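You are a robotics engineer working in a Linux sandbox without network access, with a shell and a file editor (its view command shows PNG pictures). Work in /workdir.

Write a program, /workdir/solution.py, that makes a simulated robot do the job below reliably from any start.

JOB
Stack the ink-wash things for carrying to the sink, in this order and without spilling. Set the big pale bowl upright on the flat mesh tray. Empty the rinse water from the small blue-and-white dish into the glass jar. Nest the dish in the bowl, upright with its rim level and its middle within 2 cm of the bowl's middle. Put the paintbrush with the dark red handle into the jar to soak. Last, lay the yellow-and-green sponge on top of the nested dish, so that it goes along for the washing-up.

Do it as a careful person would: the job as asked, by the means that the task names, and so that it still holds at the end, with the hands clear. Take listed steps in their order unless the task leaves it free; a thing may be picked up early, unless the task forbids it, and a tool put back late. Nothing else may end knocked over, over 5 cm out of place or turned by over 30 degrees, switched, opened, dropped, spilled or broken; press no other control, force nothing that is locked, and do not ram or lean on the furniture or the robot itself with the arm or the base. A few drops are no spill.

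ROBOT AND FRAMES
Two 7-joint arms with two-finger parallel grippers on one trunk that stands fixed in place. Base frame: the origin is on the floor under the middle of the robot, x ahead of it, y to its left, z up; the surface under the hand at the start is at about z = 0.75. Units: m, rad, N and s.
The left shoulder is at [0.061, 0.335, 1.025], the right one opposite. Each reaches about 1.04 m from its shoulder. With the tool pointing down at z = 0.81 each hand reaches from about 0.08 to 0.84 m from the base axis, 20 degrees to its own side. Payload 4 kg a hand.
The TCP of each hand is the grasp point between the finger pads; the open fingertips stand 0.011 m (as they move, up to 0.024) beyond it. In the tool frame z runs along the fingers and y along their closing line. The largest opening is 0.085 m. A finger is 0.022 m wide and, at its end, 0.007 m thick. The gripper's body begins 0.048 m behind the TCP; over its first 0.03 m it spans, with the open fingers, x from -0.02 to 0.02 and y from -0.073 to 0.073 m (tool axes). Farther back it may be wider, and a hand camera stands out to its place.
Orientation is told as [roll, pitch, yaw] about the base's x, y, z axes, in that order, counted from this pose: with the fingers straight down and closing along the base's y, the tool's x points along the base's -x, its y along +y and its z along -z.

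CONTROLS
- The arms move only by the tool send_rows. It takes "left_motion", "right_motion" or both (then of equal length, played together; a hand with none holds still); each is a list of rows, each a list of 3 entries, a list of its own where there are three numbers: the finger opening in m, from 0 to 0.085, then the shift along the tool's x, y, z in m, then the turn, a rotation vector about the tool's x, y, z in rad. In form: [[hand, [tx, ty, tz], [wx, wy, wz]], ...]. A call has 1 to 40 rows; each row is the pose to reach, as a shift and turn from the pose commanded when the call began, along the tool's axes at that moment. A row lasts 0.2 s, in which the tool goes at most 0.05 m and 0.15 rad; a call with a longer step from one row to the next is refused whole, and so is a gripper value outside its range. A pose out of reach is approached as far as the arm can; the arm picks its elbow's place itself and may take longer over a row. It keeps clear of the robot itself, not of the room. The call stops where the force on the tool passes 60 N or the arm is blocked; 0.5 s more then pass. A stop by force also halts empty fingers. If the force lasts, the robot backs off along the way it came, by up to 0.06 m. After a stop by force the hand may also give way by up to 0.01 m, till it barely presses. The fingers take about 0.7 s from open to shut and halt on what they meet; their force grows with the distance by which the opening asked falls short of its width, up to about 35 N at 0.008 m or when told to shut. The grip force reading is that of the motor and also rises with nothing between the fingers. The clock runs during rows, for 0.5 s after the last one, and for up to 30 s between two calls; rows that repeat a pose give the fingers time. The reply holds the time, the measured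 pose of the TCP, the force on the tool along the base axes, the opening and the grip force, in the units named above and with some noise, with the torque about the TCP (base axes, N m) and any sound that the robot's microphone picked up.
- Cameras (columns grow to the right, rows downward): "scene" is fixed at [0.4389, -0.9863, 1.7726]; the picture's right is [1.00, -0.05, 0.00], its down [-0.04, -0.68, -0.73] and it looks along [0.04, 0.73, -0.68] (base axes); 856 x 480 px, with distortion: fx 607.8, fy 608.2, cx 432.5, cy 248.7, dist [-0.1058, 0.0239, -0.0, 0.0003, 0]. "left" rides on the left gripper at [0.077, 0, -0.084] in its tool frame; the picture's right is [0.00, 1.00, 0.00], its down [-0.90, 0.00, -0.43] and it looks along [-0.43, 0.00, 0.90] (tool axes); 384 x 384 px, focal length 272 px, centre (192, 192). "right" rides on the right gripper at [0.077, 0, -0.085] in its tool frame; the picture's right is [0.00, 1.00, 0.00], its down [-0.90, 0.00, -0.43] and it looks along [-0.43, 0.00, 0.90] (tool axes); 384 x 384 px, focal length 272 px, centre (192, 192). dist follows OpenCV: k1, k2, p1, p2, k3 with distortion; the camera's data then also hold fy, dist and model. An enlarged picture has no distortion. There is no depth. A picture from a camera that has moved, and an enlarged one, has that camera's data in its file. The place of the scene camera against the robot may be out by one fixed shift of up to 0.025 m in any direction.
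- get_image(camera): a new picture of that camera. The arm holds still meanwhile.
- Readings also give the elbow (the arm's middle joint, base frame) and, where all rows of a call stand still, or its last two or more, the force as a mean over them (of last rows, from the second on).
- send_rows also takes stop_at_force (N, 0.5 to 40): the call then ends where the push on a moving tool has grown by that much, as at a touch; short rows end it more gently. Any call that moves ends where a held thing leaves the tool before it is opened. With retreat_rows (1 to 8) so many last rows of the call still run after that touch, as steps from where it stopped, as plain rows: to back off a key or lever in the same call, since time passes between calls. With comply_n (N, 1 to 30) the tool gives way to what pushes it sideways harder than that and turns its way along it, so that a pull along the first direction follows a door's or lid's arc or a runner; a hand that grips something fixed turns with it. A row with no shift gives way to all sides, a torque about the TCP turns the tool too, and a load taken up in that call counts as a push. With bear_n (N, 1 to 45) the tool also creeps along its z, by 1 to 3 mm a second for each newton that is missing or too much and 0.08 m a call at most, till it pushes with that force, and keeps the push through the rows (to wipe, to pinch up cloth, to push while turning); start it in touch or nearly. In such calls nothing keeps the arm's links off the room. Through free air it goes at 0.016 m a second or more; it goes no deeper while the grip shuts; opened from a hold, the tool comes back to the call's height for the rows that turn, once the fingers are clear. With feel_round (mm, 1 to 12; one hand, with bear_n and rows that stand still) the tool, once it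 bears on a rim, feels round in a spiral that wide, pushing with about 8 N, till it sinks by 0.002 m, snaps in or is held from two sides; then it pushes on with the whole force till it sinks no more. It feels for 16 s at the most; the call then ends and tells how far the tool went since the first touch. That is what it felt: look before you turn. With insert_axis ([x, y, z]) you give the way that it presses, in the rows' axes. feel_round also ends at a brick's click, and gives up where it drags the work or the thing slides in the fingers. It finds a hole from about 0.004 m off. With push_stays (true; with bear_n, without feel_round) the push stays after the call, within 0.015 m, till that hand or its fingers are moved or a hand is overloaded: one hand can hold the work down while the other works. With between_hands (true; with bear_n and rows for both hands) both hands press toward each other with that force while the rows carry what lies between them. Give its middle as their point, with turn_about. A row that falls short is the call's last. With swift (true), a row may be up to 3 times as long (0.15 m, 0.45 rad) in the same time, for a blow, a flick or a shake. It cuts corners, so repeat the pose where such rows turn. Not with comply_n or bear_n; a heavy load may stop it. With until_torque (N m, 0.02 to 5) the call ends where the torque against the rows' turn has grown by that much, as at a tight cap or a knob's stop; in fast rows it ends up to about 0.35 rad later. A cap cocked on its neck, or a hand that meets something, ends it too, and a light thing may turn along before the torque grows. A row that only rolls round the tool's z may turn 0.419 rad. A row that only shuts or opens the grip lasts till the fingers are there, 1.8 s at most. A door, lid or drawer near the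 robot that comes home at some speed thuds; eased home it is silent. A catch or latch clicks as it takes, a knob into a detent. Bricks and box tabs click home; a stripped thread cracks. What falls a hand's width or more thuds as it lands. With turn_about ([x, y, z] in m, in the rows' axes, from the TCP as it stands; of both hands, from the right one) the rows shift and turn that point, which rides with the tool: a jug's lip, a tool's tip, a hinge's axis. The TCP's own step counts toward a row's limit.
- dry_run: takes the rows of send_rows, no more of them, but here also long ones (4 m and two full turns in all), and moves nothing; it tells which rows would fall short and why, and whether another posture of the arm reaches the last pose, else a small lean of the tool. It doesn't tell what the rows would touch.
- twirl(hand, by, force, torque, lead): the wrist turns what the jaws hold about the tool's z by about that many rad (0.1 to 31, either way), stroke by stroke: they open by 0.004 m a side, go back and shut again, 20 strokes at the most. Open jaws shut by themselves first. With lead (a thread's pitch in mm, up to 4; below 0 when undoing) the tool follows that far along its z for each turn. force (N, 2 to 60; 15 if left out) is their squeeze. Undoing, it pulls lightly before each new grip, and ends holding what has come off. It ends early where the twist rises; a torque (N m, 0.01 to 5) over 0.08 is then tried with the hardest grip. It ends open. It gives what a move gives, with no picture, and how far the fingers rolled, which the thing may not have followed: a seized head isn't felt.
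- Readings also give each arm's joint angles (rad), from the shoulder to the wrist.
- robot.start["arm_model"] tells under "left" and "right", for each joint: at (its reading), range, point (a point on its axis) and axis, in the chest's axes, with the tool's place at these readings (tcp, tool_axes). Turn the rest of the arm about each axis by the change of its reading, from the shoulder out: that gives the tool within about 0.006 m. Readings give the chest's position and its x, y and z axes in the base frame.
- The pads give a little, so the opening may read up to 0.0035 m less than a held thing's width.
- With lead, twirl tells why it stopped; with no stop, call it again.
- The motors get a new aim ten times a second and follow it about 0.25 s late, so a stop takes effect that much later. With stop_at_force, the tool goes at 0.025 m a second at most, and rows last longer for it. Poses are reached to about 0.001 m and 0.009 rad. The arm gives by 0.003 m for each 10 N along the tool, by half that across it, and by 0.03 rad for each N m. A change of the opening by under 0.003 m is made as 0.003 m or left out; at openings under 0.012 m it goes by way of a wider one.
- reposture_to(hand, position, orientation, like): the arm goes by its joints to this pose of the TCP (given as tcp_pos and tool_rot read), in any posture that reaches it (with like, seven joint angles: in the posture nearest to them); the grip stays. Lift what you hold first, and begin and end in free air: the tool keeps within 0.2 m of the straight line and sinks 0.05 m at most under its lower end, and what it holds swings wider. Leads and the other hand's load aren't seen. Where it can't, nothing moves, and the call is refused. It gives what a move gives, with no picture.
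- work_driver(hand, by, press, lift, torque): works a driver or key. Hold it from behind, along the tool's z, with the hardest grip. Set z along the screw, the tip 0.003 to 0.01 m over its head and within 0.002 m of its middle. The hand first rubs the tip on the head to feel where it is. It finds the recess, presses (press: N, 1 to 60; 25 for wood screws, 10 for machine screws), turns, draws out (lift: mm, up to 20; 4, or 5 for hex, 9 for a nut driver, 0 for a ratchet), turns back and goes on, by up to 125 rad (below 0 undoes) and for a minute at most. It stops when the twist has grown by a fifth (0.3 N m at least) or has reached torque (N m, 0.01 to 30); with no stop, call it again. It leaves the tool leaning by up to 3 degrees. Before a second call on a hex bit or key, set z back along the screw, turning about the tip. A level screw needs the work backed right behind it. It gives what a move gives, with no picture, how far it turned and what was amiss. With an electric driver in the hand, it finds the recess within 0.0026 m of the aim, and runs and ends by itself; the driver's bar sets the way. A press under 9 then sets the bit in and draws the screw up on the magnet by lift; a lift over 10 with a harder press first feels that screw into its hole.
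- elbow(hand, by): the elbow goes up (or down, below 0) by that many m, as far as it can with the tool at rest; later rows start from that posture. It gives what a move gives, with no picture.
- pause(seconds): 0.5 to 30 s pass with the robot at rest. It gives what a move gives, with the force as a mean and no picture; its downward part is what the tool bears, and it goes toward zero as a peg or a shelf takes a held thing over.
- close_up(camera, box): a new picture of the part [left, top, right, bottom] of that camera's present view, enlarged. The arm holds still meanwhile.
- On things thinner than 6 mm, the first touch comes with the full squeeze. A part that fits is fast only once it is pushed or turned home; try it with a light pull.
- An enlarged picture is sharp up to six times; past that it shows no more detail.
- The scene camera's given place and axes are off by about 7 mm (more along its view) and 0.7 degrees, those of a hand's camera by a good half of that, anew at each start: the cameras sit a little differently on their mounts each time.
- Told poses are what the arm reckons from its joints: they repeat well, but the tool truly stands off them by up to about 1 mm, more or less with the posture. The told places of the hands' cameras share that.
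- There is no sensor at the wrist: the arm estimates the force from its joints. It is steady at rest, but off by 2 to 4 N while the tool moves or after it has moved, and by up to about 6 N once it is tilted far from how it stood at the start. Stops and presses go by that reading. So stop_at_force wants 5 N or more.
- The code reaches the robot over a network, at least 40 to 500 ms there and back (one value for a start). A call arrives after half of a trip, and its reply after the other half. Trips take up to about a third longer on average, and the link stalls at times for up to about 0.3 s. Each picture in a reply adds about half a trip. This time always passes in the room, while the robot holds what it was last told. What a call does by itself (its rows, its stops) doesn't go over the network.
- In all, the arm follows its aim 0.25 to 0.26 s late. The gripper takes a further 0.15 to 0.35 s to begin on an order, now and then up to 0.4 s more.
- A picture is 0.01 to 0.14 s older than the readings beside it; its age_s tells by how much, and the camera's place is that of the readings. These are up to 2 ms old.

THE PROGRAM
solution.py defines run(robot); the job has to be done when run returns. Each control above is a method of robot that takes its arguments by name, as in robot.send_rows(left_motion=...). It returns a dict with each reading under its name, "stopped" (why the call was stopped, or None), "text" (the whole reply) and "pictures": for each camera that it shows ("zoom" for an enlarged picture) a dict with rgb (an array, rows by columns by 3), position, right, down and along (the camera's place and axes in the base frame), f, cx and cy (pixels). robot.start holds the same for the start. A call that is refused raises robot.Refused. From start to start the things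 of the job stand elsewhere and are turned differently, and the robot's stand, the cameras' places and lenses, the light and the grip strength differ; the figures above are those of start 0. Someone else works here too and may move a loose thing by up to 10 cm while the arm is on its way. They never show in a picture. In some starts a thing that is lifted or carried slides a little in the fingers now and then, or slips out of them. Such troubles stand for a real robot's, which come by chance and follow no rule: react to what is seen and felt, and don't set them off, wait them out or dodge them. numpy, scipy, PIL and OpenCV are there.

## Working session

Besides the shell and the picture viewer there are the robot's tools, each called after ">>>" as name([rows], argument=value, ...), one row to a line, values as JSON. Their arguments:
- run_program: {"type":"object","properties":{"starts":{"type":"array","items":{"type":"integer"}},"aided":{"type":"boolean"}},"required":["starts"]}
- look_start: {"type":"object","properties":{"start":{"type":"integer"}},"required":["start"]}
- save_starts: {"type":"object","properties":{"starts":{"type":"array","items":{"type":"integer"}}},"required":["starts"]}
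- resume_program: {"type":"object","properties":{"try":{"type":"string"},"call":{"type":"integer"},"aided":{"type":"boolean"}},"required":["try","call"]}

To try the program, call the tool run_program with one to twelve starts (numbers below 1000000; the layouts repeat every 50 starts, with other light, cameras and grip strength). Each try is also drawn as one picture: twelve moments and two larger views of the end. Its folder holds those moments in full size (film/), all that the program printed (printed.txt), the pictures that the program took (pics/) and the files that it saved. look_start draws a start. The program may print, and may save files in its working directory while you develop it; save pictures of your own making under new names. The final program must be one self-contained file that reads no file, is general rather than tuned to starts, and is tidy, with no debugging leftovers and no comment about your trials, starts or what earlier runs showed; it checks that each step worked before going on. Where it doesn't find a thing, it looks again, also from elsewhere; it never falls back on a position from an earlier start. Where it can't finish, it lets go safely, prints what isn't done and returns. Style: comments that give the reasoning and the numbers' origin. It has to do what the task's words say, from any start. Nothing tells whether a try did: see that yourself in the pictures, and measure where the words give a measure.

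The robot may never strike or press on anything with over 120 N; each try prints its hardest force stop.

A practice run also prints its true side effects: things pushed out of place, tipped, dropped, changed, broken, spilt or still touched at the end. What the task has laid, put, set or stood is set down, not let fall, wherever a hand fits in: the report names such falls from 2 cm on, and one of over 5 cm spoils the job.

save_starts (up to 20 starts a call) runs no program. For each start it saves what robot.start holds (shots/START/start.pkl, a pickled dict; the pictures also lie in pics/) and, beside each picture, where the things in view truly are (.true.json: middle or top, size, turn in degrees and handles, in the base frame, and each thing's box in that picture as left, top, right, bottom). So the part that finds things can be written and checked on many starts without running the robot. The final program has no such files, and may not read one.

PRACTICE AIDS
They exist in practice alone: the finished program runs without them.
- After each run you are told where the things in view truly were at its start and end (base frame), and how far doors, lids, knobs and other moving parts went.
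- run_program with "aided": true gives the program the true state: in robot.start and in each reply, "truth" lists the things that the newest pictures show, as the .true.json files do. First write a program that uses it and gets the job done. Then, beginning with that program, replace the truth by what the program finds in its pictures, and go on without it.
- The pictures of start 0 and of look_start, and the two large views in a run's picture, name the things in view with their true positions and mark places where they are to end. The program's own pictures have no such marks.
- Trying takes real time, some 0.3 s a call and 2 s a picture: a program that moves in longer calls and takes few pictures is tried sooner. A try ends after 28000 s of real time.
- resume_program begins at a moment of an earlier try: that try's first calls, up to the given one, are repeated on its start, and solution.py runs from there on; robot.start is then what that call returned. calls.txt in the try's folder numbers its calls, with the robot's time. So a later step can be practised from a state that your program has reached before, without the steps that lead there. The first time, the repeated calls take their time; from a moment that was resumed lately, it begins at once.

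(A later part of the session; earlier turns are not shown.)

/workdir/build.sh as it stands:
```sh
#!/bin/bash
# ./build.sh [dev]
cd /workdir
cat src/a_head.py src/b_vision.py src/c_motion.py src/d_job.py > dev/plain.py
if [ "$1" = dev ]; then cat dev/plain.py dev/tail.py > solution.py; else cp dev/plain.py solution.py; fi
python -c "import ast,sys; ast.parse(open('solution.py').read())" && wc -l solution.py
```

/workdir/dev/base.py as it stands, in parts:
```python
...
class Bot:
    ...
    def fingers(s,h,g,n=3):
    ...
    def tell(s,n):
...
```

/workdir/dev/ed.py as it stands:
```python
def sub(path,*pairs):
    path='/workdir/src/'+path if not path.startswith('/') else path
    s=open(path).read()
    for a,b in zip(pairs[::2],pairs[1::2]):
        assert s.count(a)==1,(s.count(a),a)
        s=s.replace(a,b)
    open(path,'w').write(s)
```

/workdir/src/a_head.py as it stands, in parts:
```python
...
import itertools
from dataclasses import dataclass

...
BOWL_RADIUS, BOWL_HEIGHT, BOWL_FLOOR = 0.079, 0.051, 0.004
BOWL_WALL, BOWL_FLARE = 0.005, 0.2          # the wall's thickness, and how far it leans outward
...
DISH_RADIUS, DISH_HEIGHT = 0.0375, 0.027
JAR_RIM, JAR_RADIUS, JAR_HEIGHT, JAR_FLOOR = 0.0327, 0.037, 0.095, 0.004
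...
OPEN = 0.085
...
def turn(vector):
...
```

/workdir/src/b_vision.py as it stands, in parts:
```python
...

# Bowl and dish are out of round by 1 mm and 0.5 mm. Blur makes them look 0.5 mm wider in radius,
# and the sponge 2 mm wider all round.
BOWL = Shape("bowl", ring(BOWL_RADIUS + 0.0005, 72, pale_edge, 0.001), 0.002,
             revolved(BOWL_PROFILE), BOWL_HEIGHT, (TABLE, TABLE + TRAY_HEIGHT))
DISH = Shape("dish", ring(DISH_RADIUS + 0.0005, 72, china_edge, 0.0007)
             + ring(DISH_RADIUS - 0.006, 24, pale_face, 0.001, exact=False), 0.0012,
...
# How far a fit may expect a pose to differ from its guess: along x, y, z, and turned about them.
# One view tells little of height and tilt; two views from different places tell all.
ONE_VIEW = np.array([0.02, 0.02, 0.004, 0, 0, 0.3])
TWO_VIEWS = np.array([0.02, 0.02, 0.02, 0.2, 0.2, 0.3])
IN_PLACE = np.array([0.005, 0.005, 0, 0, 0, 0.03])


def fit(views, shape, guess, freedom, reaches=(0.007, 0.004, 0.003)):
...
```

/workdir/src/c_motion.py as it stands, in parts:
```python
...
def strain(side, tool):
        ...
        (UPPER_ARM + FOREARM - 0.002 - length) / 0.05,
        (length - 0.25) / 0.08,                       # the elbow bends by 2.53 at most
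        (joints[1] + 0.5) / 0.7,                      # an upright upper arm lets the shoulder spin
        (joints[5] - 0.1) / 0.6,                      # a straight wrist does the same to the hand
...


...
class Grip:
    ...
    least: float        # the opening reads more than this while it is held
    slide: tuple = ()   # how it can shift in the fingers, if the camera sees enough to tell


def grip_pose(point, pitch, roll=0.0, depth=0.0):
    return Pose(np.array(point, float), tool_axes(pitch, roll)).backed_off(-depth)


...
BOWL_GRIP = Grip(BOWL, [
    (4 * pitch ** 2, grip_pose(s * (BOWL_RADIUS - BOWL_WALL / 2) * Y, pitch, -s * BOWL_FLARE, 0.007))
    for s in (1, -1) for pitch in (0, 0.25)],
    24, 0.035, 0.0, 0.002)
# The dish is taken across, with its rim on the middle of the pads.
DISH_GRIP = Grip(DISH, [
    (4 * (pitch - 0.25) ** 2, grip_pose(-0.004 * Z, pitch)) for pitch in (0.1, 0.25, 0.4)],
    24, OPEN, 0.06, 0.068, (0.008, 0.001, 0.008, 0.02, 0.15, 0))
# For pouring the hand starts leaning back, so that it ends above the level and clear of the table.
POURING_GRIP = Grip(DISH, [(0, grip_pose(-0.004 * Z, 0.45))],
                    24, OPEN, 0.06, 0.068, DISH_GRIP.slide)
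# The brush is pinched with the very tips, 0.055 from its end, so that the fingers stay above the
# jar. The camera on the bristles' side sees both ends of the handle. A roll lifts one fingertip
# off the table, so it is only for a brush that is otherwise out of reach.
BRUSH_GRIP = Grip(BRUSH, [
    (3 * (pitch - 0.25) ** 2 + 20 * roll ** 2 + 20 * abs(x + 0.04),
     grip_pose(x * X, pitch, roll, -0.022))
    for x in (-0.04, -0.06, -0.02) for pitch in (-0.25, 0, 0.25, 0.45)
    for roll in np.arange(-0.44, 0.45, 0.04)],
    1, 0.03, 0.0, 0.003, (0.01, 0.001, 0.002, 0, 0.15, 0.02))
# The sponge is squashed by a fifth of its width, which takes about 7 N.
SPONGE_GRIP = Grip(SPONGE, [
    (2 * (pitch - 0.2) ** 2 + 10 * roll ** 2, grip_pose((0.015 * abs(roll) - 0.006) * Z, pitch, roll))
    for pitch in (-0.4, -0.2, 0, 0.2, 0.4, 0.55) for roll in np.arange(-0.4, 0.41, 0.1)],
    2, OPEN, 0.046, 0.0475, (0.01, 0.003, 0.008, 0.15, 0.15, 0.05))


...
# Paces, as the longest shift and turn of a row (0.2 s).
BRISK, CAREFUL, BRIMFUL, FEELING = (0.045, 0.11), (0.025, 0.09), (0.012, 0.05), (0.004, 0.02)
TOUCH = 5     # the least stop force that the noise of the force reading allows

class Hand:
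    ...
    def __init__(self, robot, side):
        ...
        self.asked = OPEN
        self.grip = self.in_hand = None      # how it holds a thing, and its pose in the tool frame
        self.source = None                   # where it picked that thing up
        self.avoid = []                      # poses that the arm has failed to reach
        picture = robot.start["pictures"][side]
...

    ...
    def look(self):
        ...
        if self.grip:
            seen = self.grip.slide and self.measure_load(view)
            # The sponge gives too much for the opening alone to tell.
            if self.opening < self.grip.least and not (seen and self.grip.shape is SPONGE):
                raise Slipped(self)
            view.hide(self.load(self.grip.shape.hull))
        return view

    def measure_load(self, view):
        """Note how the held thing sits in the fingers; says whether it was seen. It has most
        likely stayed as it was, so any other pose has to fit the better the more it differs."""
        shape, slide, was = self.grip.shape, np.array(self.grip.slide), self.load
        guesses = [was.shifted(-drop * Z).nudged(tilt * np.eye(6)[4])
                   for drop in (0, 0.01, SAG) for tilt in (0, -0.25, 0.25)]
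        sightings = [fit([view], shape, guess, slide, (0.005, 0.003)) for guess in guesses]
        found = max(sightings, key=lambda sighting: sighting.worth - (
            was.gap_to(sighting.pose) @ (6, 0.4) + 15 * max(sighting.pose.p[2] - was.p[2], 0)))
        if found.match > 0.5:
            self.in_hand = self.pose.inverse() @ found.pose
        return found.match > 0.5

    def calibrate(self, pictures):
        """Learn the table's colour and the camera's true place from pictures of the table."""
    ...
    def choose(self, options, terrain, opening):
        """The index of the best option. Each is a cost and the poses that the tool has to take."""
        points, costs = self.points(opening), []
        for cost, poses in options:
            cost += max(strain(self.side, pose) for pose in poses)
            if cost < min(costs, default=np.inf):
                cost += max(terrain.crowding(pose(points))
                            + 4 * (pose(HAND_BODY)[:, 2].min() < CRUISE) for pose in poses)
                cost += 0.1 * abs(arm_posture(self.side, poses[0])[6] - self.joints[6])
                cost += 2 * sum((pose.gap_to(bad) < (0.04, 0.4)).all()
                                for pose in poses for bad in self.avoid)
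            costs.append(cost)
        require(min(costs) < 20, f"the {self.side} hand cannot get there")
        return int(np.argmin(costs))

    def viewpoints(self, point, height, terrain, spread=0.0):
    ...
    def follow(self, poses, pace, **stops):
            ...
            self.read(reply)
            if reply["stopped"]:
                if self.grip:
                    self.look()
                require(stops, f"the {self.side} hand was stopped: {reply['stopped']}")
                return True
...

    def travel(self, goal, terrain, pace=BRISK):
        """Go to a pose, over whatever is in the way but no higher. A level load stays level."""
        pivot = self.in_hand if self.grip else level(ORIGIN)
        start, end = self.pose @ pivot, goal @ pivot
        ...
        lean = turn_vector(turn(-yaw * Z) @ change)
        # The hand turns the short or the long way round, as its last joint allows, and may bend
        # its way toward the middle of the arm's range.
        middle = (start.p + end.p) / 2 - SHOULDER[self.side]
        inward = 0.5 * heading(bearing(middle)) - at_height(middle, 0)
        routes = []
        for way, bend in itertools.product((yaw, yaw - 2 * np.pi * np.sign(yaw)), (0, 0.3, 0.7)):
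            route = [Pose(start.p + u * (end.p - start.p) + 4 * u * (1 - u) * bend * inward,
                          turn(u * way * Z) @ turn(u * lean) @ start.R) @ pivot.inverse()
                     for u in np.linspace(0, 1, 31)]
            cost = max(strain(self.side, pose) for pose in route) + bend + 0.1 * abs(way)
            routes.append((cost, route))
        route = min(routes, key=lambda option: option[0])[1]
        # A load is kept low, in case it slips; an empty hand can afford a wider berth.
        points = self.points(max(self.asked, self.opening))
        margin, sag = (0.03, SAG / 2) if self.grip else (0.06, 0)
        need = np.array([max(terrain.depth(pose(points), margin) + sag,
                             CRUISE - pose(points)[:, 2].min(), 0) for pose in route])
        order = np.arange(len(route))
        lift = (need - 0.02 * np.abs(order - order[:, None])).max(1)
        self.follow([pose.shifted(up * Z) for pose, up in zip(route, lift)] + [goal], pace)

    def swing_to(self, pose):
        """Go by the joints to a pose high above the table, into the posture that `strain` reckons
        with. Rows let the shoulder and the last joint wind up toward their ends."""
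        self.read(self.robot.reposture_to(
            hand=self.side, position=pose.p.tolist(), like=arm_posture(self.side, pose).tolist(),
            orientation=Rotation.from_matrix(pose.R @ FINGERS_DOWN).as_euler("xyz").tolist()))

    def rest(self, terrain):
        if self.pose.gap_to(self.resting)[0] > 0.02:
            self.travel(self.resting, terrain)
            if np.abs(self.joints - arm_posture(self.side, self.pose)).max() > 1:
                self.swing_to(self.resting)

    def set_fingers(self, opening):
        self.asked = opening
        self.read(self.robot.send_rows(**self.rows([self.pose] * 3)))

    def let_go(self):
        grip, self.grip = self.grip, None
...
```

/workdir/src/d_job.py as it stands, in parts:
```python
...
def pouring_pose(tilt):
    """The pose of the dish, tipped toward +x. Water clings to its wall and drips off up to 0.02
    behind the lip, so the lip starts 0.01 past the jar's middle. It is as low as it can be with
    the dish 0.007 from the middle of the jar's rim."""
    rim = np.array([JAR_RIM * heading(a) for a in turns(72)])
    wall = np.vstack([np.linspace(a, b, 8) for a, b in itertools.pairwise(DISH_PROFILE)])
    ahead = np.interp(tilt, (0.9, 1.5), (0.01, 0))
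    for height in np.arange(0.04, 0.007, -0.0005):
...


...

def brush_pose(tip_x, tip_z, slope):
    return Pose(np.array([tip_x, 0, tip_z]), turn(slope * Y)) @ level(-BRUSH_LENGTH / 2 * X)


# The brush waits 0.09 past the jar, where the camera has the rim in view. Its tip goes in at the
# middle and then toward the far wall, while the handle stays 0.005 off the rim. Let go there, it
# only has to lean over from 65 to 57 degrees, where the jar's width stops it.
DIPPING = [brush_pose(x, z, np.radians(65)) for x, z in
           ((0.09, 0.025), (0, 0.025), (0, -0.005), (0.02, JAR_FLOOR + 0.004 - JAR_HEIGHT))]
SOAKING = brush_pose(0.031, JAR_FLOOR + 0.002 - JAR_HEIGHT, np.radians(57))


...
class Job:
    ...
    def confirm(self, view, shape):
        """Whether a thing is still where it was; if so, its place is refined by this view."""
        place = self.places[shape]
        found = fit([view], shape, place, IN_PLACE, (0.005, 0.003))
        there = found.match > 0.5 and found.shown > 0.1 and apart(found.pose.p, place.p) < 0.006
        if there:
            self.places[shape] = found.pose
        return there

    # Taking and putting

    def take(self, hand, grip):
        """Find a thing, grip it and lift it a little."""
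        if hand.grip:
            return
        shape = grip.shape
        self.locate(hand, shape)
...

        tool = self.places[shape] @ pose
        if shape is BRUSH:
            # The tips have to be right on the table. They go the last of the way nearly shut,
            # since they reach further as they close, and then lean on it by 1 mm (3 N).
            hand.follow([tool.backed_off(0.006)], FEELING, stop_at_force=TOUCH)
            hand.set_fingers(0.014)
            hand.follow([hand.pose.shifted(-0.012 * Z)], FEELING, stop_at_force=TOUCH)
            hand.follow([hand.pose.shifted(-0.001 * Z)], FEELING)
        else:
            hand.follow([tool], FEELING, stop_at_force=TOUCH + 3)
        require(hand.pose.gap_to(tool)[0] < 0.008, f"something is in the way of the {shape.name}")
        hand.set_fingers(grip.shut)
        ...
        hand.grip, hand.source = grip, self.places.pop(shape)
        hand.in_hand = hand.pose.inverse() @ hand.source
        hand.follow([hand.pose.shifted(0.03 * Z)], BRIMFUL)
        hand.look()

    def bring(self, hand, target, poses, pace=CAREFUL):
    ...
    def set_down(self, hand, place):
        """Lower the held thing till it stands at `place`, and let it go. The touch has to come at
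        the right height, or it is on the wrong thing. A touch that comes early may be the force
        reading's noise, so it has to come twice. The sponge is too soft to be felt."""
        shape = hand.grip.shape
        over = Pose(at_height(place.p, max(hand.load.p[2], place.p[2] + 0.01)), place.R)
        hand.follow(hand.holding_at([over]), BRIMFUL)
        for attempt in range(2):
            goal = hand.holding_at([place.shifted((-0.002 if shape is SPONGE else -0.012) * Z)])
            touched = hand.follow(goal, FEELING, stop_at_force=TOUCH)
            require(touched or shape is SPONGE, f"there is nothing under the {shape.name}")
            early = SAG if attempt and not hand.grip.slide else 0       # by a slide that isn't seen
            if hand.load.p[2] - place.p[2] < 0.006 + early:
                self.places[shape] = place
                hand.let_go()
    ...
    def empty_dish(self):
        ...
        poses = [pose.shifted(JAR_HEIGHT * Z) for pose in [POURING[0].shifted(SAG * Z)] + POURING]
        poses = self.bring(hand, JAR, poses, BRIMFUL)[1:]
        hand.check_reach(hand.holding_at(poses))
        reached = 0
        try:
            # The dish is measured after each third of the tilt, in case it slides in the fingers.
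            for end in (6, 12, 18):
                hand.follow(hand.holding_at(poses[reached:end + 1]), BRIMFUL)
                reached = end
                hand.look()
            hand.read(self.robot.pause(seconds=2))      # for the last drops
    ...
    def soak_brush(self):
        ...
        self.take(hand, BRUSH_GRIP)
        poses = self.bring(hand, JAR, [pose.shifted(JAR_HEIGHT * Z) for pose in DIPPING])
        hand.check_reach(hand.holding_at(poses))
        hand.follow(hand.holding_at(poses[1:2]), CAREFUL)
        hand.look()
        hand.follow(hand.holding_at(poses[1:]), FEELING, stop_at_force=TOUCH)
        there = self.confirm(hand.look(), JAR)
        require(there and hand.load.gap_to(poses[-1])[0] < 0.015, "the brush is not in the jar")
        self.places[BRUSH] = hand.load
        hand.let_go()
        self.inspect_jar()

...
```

```bash
cd /workdir && cp -r src src_ctx3 && cat > dev/p4.py <<'EOF'
from ed import sub
sub('b_vision.py',
'''# Bowl and dish are out of round by 1 mm and 0.5 mm. Blur makes them look 0.5 mm wider in radius,
# and the sponge 2 mm wider all round.''',
'''# Bowl and dish are out of round by 1 mm and 0.5 mm. Blur makes the bowl look 0.5 mm wider in
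# radius, and the sponge 2 mm wider all round.''',
'ring(DISH_RADIUS + 0.0005, 72, china_edge, 0.0007)','ring(DISH_RADIUS, 72, china_edge, 0.0007)',
'''# One view tells little of height and tilt; two views from different places tell all.
''','''# One view tells little of height and tilt; two views from different places tell all. A thing
# between the flat pads can slide along them, but hardly turn.
''',
'''IN_PLACE = np.array([0.005, 0.005, 0, 0, 0, 0.03])
''','''IN_PLACE = np.array([0.005, 0.005, 0, 0, 0, 0.03])
IN_HAND = np.array([0.008, 0.002, 0.008, 0, 0, 0])
''')
sub('c_motion.py',
"(length - 0.25) / 0.08,  ","(length - 0.26) / 0.08,  ",
"(joints[1] + 0.5) / 0.7,                      #","(joints[1] + 0.45) / 0.9,                     #",
'''    slide: tuple = ()   # how it can shift in the fingers, if the camera sees enough to tell


def grip_pose(point, pitch, roll=0.0, depth=0.0):
    return Pose(np.array(point, float), tool_axes(pitch, roll)).backed_off(-depth)
''','''    watched: bool       # whether the camera sees enough of it there to tell if it slides


def grip_pose(point, pitch, roll=0.0, skew=0.0, depth=0.0):
    """A pose with the TCP `depth` beyond the point."""
    return Pose(np.array(point, float), turn(skew * Z) @ tool_axes(pitch, roll)).backed_off(-depth)
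''',
'''    (4 * pitch ** 2, grip_pose(s * (BOWL_RADIUS - BOWL_WALL / 2) * Y, pitch, -s * BOWL_FLARE, 0.007))
    for s in (1, -1) for pitch in (0, 0.25)],
    24, 0.035, 0.0, 0.002)
# The dish is taken across, with its rim on the middle of the pads.
DISH_GRIP = Grip(DISH, [
    (4 * (pitch - 0.25) ** 2, grip_pose(-0.004 * Z, pitch)) for pitch in (0.1, 0.25, 0.4)],
    24, OPEN, 0.06, 0.068, (0.008, 0.001, 0.008, 0.02, 0.15, 0))
''','''    (4 * pitch ** 2,
     grip_pose(s * (BOWL_RADIUS - BOWL_WALL / 2) * Y, pitch, -s * BOWL_FLARE, depth=0.007))
    for s in (1, -1) for pitch in (0, 0.25)],
    like_turns=24, ready=0.035, shut=0.0, least=0.002, watched=False)
# The dish is taken across, with its rim on the middle of the pads. A hand that leans can later
# be turned so that its wrist is nearer to the shoulder or further from it, as the arm needs.
DISH_GRIP = Grip(DISH, [(pitch - 0.25, grip_pose(-0.004 * Z, pitch)) for pitch in (0.25, 0.4)],
                 like_turns=24, ready=OPEN, shut=0.06, least=0.068, watched=True)
''',
'''POURING_GRIP = Grip(DISH, [(0, grip_pose(-0.004 * Z, 0.45))],
                    24, OPEN, 0.06, 0.068, DISH_GRIP.slide)
''','''POURING_GRIP = replace(DISH_GRIP, poses=[(0, grip_pose(-0.004 * Z, 0.45))])
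''',
'''# jar. The camera on the bristles' side sees both ends of the handle. A roll lifts one fingertip
# off the table, so it is only for a brush that is otherwise out of reach.
BRUSH_GRIP = Grip(BRUSH, [
    (3 * (pitch - 0.25) ** 2 + 20 * roll ** 2 + 20 * abs(x + 0.04),
     grip_pose(x * X, pitch, roll, -0.022))
    for x in (-0.04, -0.06, -0.02) for pitch in (-0.25, 0, 0.25, 0.45)
    for roll in np.arange(-0.44, 0.45, 0.04)],
    1, 0.03, 0.0, 0.003, (0.01, 0.001, 0.002, 0, 0.15, 0.02))
# The sponge is squashed by a fifth of its width, which takes about 7 N.
SPONGE_GRIP = Grip(SPONGE, [
    (2 * (pitch - 0.2) ** 2 + 10 * roll ** 2, grip_pose((0.015 * abs(roll) - 0.006) * Z, pitch, roll))
    for pitch in (-0.4, -0.2, 0, 0.2, 0.4, 0.55) for roll in np.arange(-0.4, 0.41, 0.1)],
    2, OPEN, 0.046, 0.0475, (0.01, 0.003, 0.008, 0.15, 0.15, 0.05))
''','''# jar. Roll and skew are for a brush that is otherwise out of reach: a roll lifts one fingertip,
# beyond 0.32 over the handle's middle, and skewed fingers swing the brush round as they shut.
TIPS = 0.022      # from the TCP to where the shut fingertips pinch
BRUSH_GRIP = Grip(BRUSH, [
    (3 * (pitch - 0.25) ** 2 + 20 * roll ** 2 + 4 * abs(skew) + 20 * abs(x + 0.04),
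     grip_pose(x * X, pitch, roll, skew, -TIPS))
    for x in (-0.04, -0.06, -0.02) for pitch in (-0.45, -0.25, 0, 0.25, 0.45)
    for roll in np.linspace(-0.32, 0.32, 17) for skew in (0, -0.3, 0.3, -0.6, 0.6)],
    like_turns=1, ready=0.03, shut=0.0, least=0.003, watched=False)
# The sponge is squashed by a fifth of its width. It gives so readily that the opening tells
# nothing of whether it is there.
SPONGE_GRIP = Grip(SPONGE, [
    (2 * (pitch - 0.2) ** 2 + 10 * roll ** 2,
     grip_pose((0.015 * abs(roll) - 0.006) * Z, pitch, roll))
    for pitch in (-0.4, -0.2, 0.2, 0.4, 0.55) for roll in np.linspace(-0.4, 0.4, 9)],
    like_turns=2, ready=OPEN, shut=0.046, least=0.0, watched=True)
''',
'''BRISK, CAREFUL, BRIMFUL, FEELING = (0.045, 0.11), (0.025, 0.09), (0.012, 0.05), (0.004, 0.02)
''','''BRISK, CAREFUL, BRIMFUL, SLOW = (0.045, 0.11), (0.025, 0.09), (0.012, 0.05), (0.004, 0.02)
''',
'''        self.grip = self.in_hand = None      # how it holds a thing, and its pose in the tool frame
        self.source = None                   # where it picked that thing up
''','''        self.grip = None                     # how it holds a thing
        self.source = None                   # where it picked that thing up
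        self.as_taken = self.in_hand = None  # the thing's pose in the tool frame, then and now
        self.sees_load = False               # whether the latest view showed it there
''',
'''            seen = self.grip.slide and self.measure_load(view)
            # The sponge gives too much for the opening alone to tell.
            if self.opening < self.grip.least and not (seen and self.grip.shape is SPONGE):
                raise Slipped(self)
            view.hide''','''            if self.opening < self.grip.least:
                raise Slipped(self)
            self.sees_load = self.grip.watched and self.measure_load(view)
            view.hide''',
'''        """Note how the held thing sits in the fingers; says whether it was seen. It has most
        likely stayed as it was, so any other pose has to fit the better the more it differs."""
        shape, slide, was = self.grip.shape, np.array(self.grip.slide), self.load
        guesses = [was.shifted(-drop * Z).nudged(tilt * np.eye(6)[4])
                   for drop in (0, 0.01, SAG) for tilt in (0, -0.25, 0.25)]
        sightings = [fit([view], shape, guess, slide, (0.005, 0.003)) for guess in guesses]
        found = max(sightings, key=lambda sighting: sighting.worth - (
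            was.gap_to(sighting.pose) @ (6, 0.4) + 15 * max(sighting.pose.p[2] - was.p[2], 0)))
        if found.match > 0.5:
            self.in_hand = self.pose.inverse() @ found.pose
        return found.match > 0.5
''','''        """Note how the held thing sits in the fingers; says whether it was seen. It has most
        likely stayed as it was, so another place has to fit the better the further off it is,
        above all upward. A change under 4 mm is within the error of one view."""
        was, taken = self.load, self.pose @ self.as_taken
        sightings = [fit([view], self.grip.shape, was.shifted(-drop * Z), IN_HAND, (0.005, 0.003))
                     for drop in (0, SAG / 2, SAG)]
        found = max(sightings, key=lambda sighting: sighting.worth - (
            6 * was.gap_to(sighting.pose)[0] + 15 * max(sighting.pose.p[2] - was.p[2], 0)))
        seen = found.match > 0.5 and taken.gap_to(found.pose)[0] < SAG + 0.004
        if seen and was.gap_to(found.pose)[0] > 0.004:
            self.in_hand = self.pose.inverse() @ found.pose
        return seen
''',
'''        points, costs = self.points(opening), []
        for cost, poses in options:
            cost += max(strain(self.side, pose) for pose in poses)
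            if cost < min(costs, default=np.inf):
                cost += max(terrain.crowding(pose(points))
                            + 4 * (pose(HAND_BODY)[:, 2].min() < CRUISE) for pose in poses)
                cost += 0.1 * abs(arm_posture(self.side, poses[0])[6] - self.joints[6])
                cost += 2 * sum((pose.gap_to(bad) < (0.04, 0.4)).all()
                                for pose in poses for bad in self.avoid)
            costs.append(cost)
        require(min(costs) < 20, f"the {self.side} hand cannot get there")
        return int(np.argmin(costs))
''','''        points, best, least = self.points(opening), None, 20
        for index, (cost, poses) in sorted(enumerate(options), key=lambda option: option[1][0]):
            if cost < least:
                cost += max(strain(self.side, pose) for pose in poses)
            if cost < least:
                cost += max(terrain.crowding(pose(points))
                            + 4 * (pose(HAND_BODY)[:, 2].min() < CRUISE) for pose in poses)
                cost += 0.1 * abs(arm_posture(self.side, poses[0])[6] - self.joints[6])
                cost += 2 * sum((pose.gap_to(bad) < (0.04, 0.4)).all()
                                for pose in poses for bad in self.avoid)
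            if cost < least:
                best, least = index, cost
        require(best is not None, f"the {self.side} hand cannot get there")
        return best
''',
'''            if reply["stopped"]:
                if self.grip:
                    self.look()
''','''            if reply["stopped"]:
                if self.grip and "left the tool" in reply["stopped"]:
                    raise Slipped(self)
''',
'''        """Go to a pose, over whatever is in the way but no higher. A level load stays level."""
''','''        """Go to a pose, over whatever is in the way. A level load stays level."""
''',
'''        # The hand turns the short or the long way round, as its last joint allows, and may bend
        # its way toward the middle of the arm's range.
        middle = (start.p + end.p) / 2 - SHOULDER[self.side]
        inward = 0.5 * heading(bearing(middle)) - at_height(middle, 0)
        routes = []
        for way, bend in itertools.product((yaw, yaw - 2 * np.pi * np.sign(yaw)), (0, 0.3, 0.7)):
            route = [Pose(start.p + u * (end.p - start.p) + 4 * u * (1 - u) * bend * inward,
                          turn(u * way * Z) @ turn(u * lean) @ start.R) @ pivot.inverse()
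                     for u in np.linspace(0, 1, 31)]
            cost = max(strain(self.side, pose) for pose in route) + bend + 0.1 * abs(way)
            routes.append((cost, route))
        route = min(routes, key=lambda option: option[0])[1]
        # A load is kept low, in case it slips; an empty hand can afford a wider berth.
        points = self.points(max(self.asked, self.opening))
        margin, sag = (0.03, SAG / 2) if self.grip else (0.06, 0)
        need = np.array([max(terrain.depth(pose(points), margin) + sag,
                             CRUISE - pose(points)[:, 2].min(), 0) for pose in route])
        order = np.arange(len(route))
        lift = (need - 0.02 * np.abs(order - order[:, None])).max(1)
        self.follow([pose.shifted(up * Z) for pose, up in zip(route, lift)] + [goal], pace)
''','''        # The hand turns the short or the long way round, as its last joint allows, and may bend
        # its way toward the middle of the arm's range.
        middle = (start.p + end.p) / 2 - SHOULDER[self.side]
        inward = 0.5 * heading(bearing(middle)) - at_height(middle, 0)
        shares, routes = np.linspace(0, 1, 31), []
        for way, bend in itertools.product((yaw, yaw - 2 * np.pi * np.sign(yaw)), (0, 0.3, 0.7)):
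            route = [Pose(start.p + u * (end.p - start.p) + 4 * u * (1 - u) * bend * inward,
                          turn(u * way * Z) @ turn(u * lean) @ start.R) @ pivot.inverse()
                     for u in shares]
            cost = max(strain(self.side, pose) for pose in route) + bend + 0.1 * abs(way)
            routes.append((cost, route, abs(way)))
        _, route, swing = min(routes, key=lambda option: option[0])
        # An empty hand goes straight, and gives things a wide berth. A load stays low for as
        # long as it can, so that it doesn't fall far if it slips.
        points = self.points(max(self.asked, self.opening))
        margin, sag, dip = 0.06, 0, np.zeros(len(route))
        if self.grip:
            heights = start.p[2] + shares * (end.p[2] - start.p[2])
            margin, sag, dip[1:-1] = 0.03, SAG / 2, (heights - heights.min())[1:-1]
        need = np.array([max(terrain.depth(pose(points), margin) + sag,
                             CRUISE - pose(points)[:, 2].min(), -down)
                         for pose, down in zip(route, dip)])
        lift = (need - 0.5 * np.abs(shares - shares[:, None])).max(1)     # ramps, not steps
        route = [pose.shifted(up * Z) for pose, up in zip(route, lift)] + [goal]
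        for leg in np.array_split(route, int(swing / 1.5) + 1):
            self.follow(list(leg), pace)
            self.untwist(terrain)

    def untwist(self, terrain):
        """Rows that turn the hand twist the upper arm as well, till the elbow hangs sideways and
        the shoulder runs into its stop. Raising the elbow undoes that, unless the upper arm
        stands upright; then it takes a swing by the joints, and room for that."""
        if abs(self.joints[2]) > 0.5:
            self.read(self.robot.elbow(hand=self.side, by=0.3))
        points = self.pose(self.points(self.opening))
        roomy = terrain.depth(points, 0.12) < -0.05 and points[:, 2].min() > CRUISE + 0.05
        if abs(self.joints[2]) > 0.7 and roomy and not self.grip:
            self.swing_to(self.pose)
''',
'''        """Go by the joints to a pose high above the table, into the posture that `strain` reckons
        with. Rows let the shoulder and the last joint wind up toward their ends."""
''','''        """Go by the joints to a pose well above the table, into the posture of `arm_posture`."""
''',
'''            self.travel(self.resting, terrain)
            if np.abs(self.joints - arm_posture(self.side, self.pose)).max() > 1:
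                self.swing_to(self.resting)
''','''            self.travel(self.resting, terrain)
''')
sub('a_head.py','from dataclasses import dataclass','from dataclasses import dataclass, replace')
sub('d_job.py',
'''    """The pose of the dish, tipped toward +x. Water clings to its wall and drips off up to 0.02
    behind the lip, so the lip starts 0.01 past the jar's middle. It is as low as it can be with
    the dish 0.007 from the middle of the jar's rim."""''',
'''    """The pose of the dish, tipped toward +x. A slow stream clings to its wall and drips off up
    to 0.02 behind the lip, so the lip starts a little past the jar's middle. It is as low as it
    can be with the dish 0.007 from the middle of the jar's rim."""''',
"(0.9, 1.5), (0.01, 0))","(0.9, 1.5), (0.005, 0))",
'''# The brush waits 0.09 past the jar, where the camera has the rim in view. Its tip goes in at the
# middle and then toward the far wall, while the handle stays 0.005 off the rim. Let go there, it
# only has to lean over from 65 to 57 degrees, where the jar's width stops it.
DIPPING = [brush_pose(x, z, np.radians(65)) for x, z in
           ((0.09, 0.025), (0, 0.025), (0, -0.005), (0.02, JAR_FLOOR + 0.004 - JAR_HEIGHT))]
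SOAKING = brush_pose(0.031, JAR_FLOOR + 0.002 - JAR_HEIGHT, np.radians(57))
''','''# The brush waits nearly level over the jar, where the camera has the rim in view. Its tip goes in
# at the middle and then toward the far wall, while the handle stays 0.005 off the rim. Let go
# there, it only has to lean over from 65 to 57 degrees, where the jar's width stops it.
DIPPING = [brush_pose(0.10, 0.03, 20), brush_pose(0, 0.03, 65), brush_pose(0, -0.005, 65),
           brush_pose(0.02, JAR_FLOOR + 0.004 - JAR_HEIGHT, 65)]
SOAKING = brush_pose(0.031, JAR_FLOOR + 0.002 - JAR_HEIGHT, 57)
''',
'''def brush_pose(tip_x, tip_z, slope):
    return Pose(np.array([tip_x, 0, tip_z]), turn(slope * Y)) @ level(-BRUSH_LENGTH / 2 * X)
''','''def brush_pose(tip_x, tip_z, degrees):
    tip = Pose(np.array([tip_x, 0, tip_z]), turn(np.radians(degrees) * Y))
    return tip @ level(-BRUSH_LENGTH / 2 * X)
''',
"apart(found.pose.p, place.p) < 0.006","apart(found.pose.p, place.p) < 0.008",
'''        tool = self.places[shape] @ pose
        if shape is BRUSH:
            # The tips have to be right on the table. They go the last of the way nearly shut,
            # since they reach further as they close, and then lean on it by 1 mm (3 N).
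            hand.follow([tool.backed_off(0.006)], FEELING, stop_at_force=TOUCH)
            hand.set_fingers(0.014)
            hand.follow([hand.pose.shifted(-0.012 * Z)], FEELING, stop_at_force=TOUCH)
            hand.follow([hand.pose.shifted(-0.001 * Z)], FEELING)
        else:
            hand.follow([tool], FEELING, stop_at_force=TOUCH + 3)
''','''        place = self.places[shape]
        tool = place @ pose
        if shape is BRUSH:
            # The tips have to be right on the table. They go the last of the way nearly shut,
            # since they reach further as they close, and then lean on it by 1.5 mm (5 N).
            hand.follow([tool.backed_off(0.006)], SLOW, stop_at_force=TOUCH)
            hand.set_fingers(0.014)
            hand.follow([hand.pose.shifted(-0.012 * Z)], SLOW, stop_at_force=TOUCH)
            hand.follow([hand.pose.shifted(-0.0015 * Z)], SLOW)
            pinch, skew = pose(TIPS * Z), bearing(pose.R[:, 1]) + np.pi / 2
            place = place @ level(pinch, skew) @ level(-pinch)      # in line with the pads
        else:
            hand.follow([tool], SLOW, stop_at_force=TOUCH + 3)
''',
'''        hand.in_hand = hand.pose.inverse() @ hand.source
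        hand.follow([hand.pose.shifted(0.03 * Z)], BRIMFUL)
        hand.look()
''','''        hand.as_taken = hand.in_hand = hand.pose.inverse() @ place
        hand.follow([hand.pose.shifted((SAG + 0.012) * Z)], BRIMFUL)
        hand.look()
        if shape is SPONGE and not hand.sees_load:
            self.set_down(hand, place)
            raise Trouble("the sponge has not come along")
''',
'''        """Lower the held thing till it stands at `place`, and let it go. The touch has to come at
        the right height, or it is on the wrong thing. A touch that comes early may be the force
        reading's noise, so it has to come twice. The sponge is too soft to be felt."""
''','''        """Lower the held thing at `place` till it stands, and let it go. A touch that comes early
        may be the force reading's noise, so it has to come twice; one that comes earlier than a
        slide in the fingers explains is on the wrong thing. The sponge is too soft to be felt."""
''',
'''        for attempt in range(2):
            goal = hand.holding_at([place.shifted((-0.002 if shape is SPONGE else -0.012) * Z)])
            touched = hand.follow(goal, FEELING, stop_at_force=TOUCH)
            require(touched or shape is SPONGE, f"there is nothing under the {shape.name}")
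            early = SAG if attempt and not hand.grip.slide else 0       # by a slide that isn't seen
            if hand.load.p[2] - place.p[2] < 0.006 + early:
''','''        goal = hand.holding_at([place.shifted((-0.002 if shape is SPONGE else -0.03) * Z)])
        for leeway in (0.006, 0.006 + SAG):
            hand.follow(goal, SLOW, stop_at_force=TOUCH)
            if hand.load.p[2] - place.p[2] < leeway:
''',
'''        poses = self.bring(hand, JAR, poses, BRIMFUL)[1:]
        hand.check_reach(hand.holding_at(poses))
        reached = 0
        try:
            # The dish is measured after each third of the tilt, in case it slides in the fingers.
            for end in (6, 12, 18):
                hand.follow(hand.holding_at(poses[reached:end + 1]), BRIMFUL)
''','''        poses = self.bring(hand, JAR, poses, BRIMFUL)[1:]
        hand.check_reach(hand.holding_at(poses))
        reached = 0
        try:
            # The dish comes down first. It is tipped slowly, so that the stream doesn't shoot
            # over the jar, and measured on the way, in case it slides in the fingers.
            for end, pace in ((0, BRIMFUL), (4, SLOW), (8, SLOW), (12, SLOW), (18, BRIMFUL)):
                hand.follow(hand.holding_at(poses[reached:end + 1]), pace)
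''',
'''        poses = self.bring(hand, JAR, [pose.shifted(JAR_HEIGHT * Z) for pose in DIPPING])
        hand.check_reach(hand.holding_at(poses))
        hand.follow(hand.holding_at(poses[1:2]), CAREFUL)
        hand.look()
        hand.follow(hand.holding_at(poses[1:]), FEELING, stop_at_force=TOUCH)
        there = self.confirm(hand.look(), JAR)
        require(there and hand.load.gap_to(poses[-1])[0] < 0.015, "the brush is not in the jar")
''','''        poses = self.bring(hand, JAR, [pose.shifted(JAR_HEIGHT * Z) for pose in DIPPING])
        _, over, entry, deep = hand.holding_at(poses)
        hand.check_reach([over, entry, deep])
        hand.follow([over], CAREFUL)
        hand.follow([entry, deep], SLOW, stop_at_force=TOUCH)
        # A brush that has slid in the fingers meets the jar's floor that much sooner.
        if hand.pose.gap_to(deep)[0] > SAG + 0.005:
            hand.follow([entry, over] if hand.pose.p[2] < entry.p[2] else [over], SLOW)
            raise Trouble("the brush has met something on its way into the jar")
''')
EOF
cd dev && python p4.py && cd .. && grep -n "FEELING\|\.slide" src/*.py dev/tail.py; ./build.sh dev
```

```text
1423 solution.py
```

```bash
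cd /workdir && wc -l src/* dev/tail.py && cat > dev/p5.py <<'EOF'
from ed import sub
sub('c_motion.py',
"        if abs(self.joints[2]) > 0.7 and roomy and not self.grip:",
"        if (abs(self.joints[2]) > 0.7 or self.joints[5] < 0) and roomy and not self.grip:")
EOF
cd dev && python p5.py && cd .. && ./build.sh dev
```

```text
  163 src/a_head.py
  361 src/b_vision.py
  392 src/c_motion.py
  415 src/d_job.py
   92 dev/tail.py
 1423 total
1423 solution.py
```

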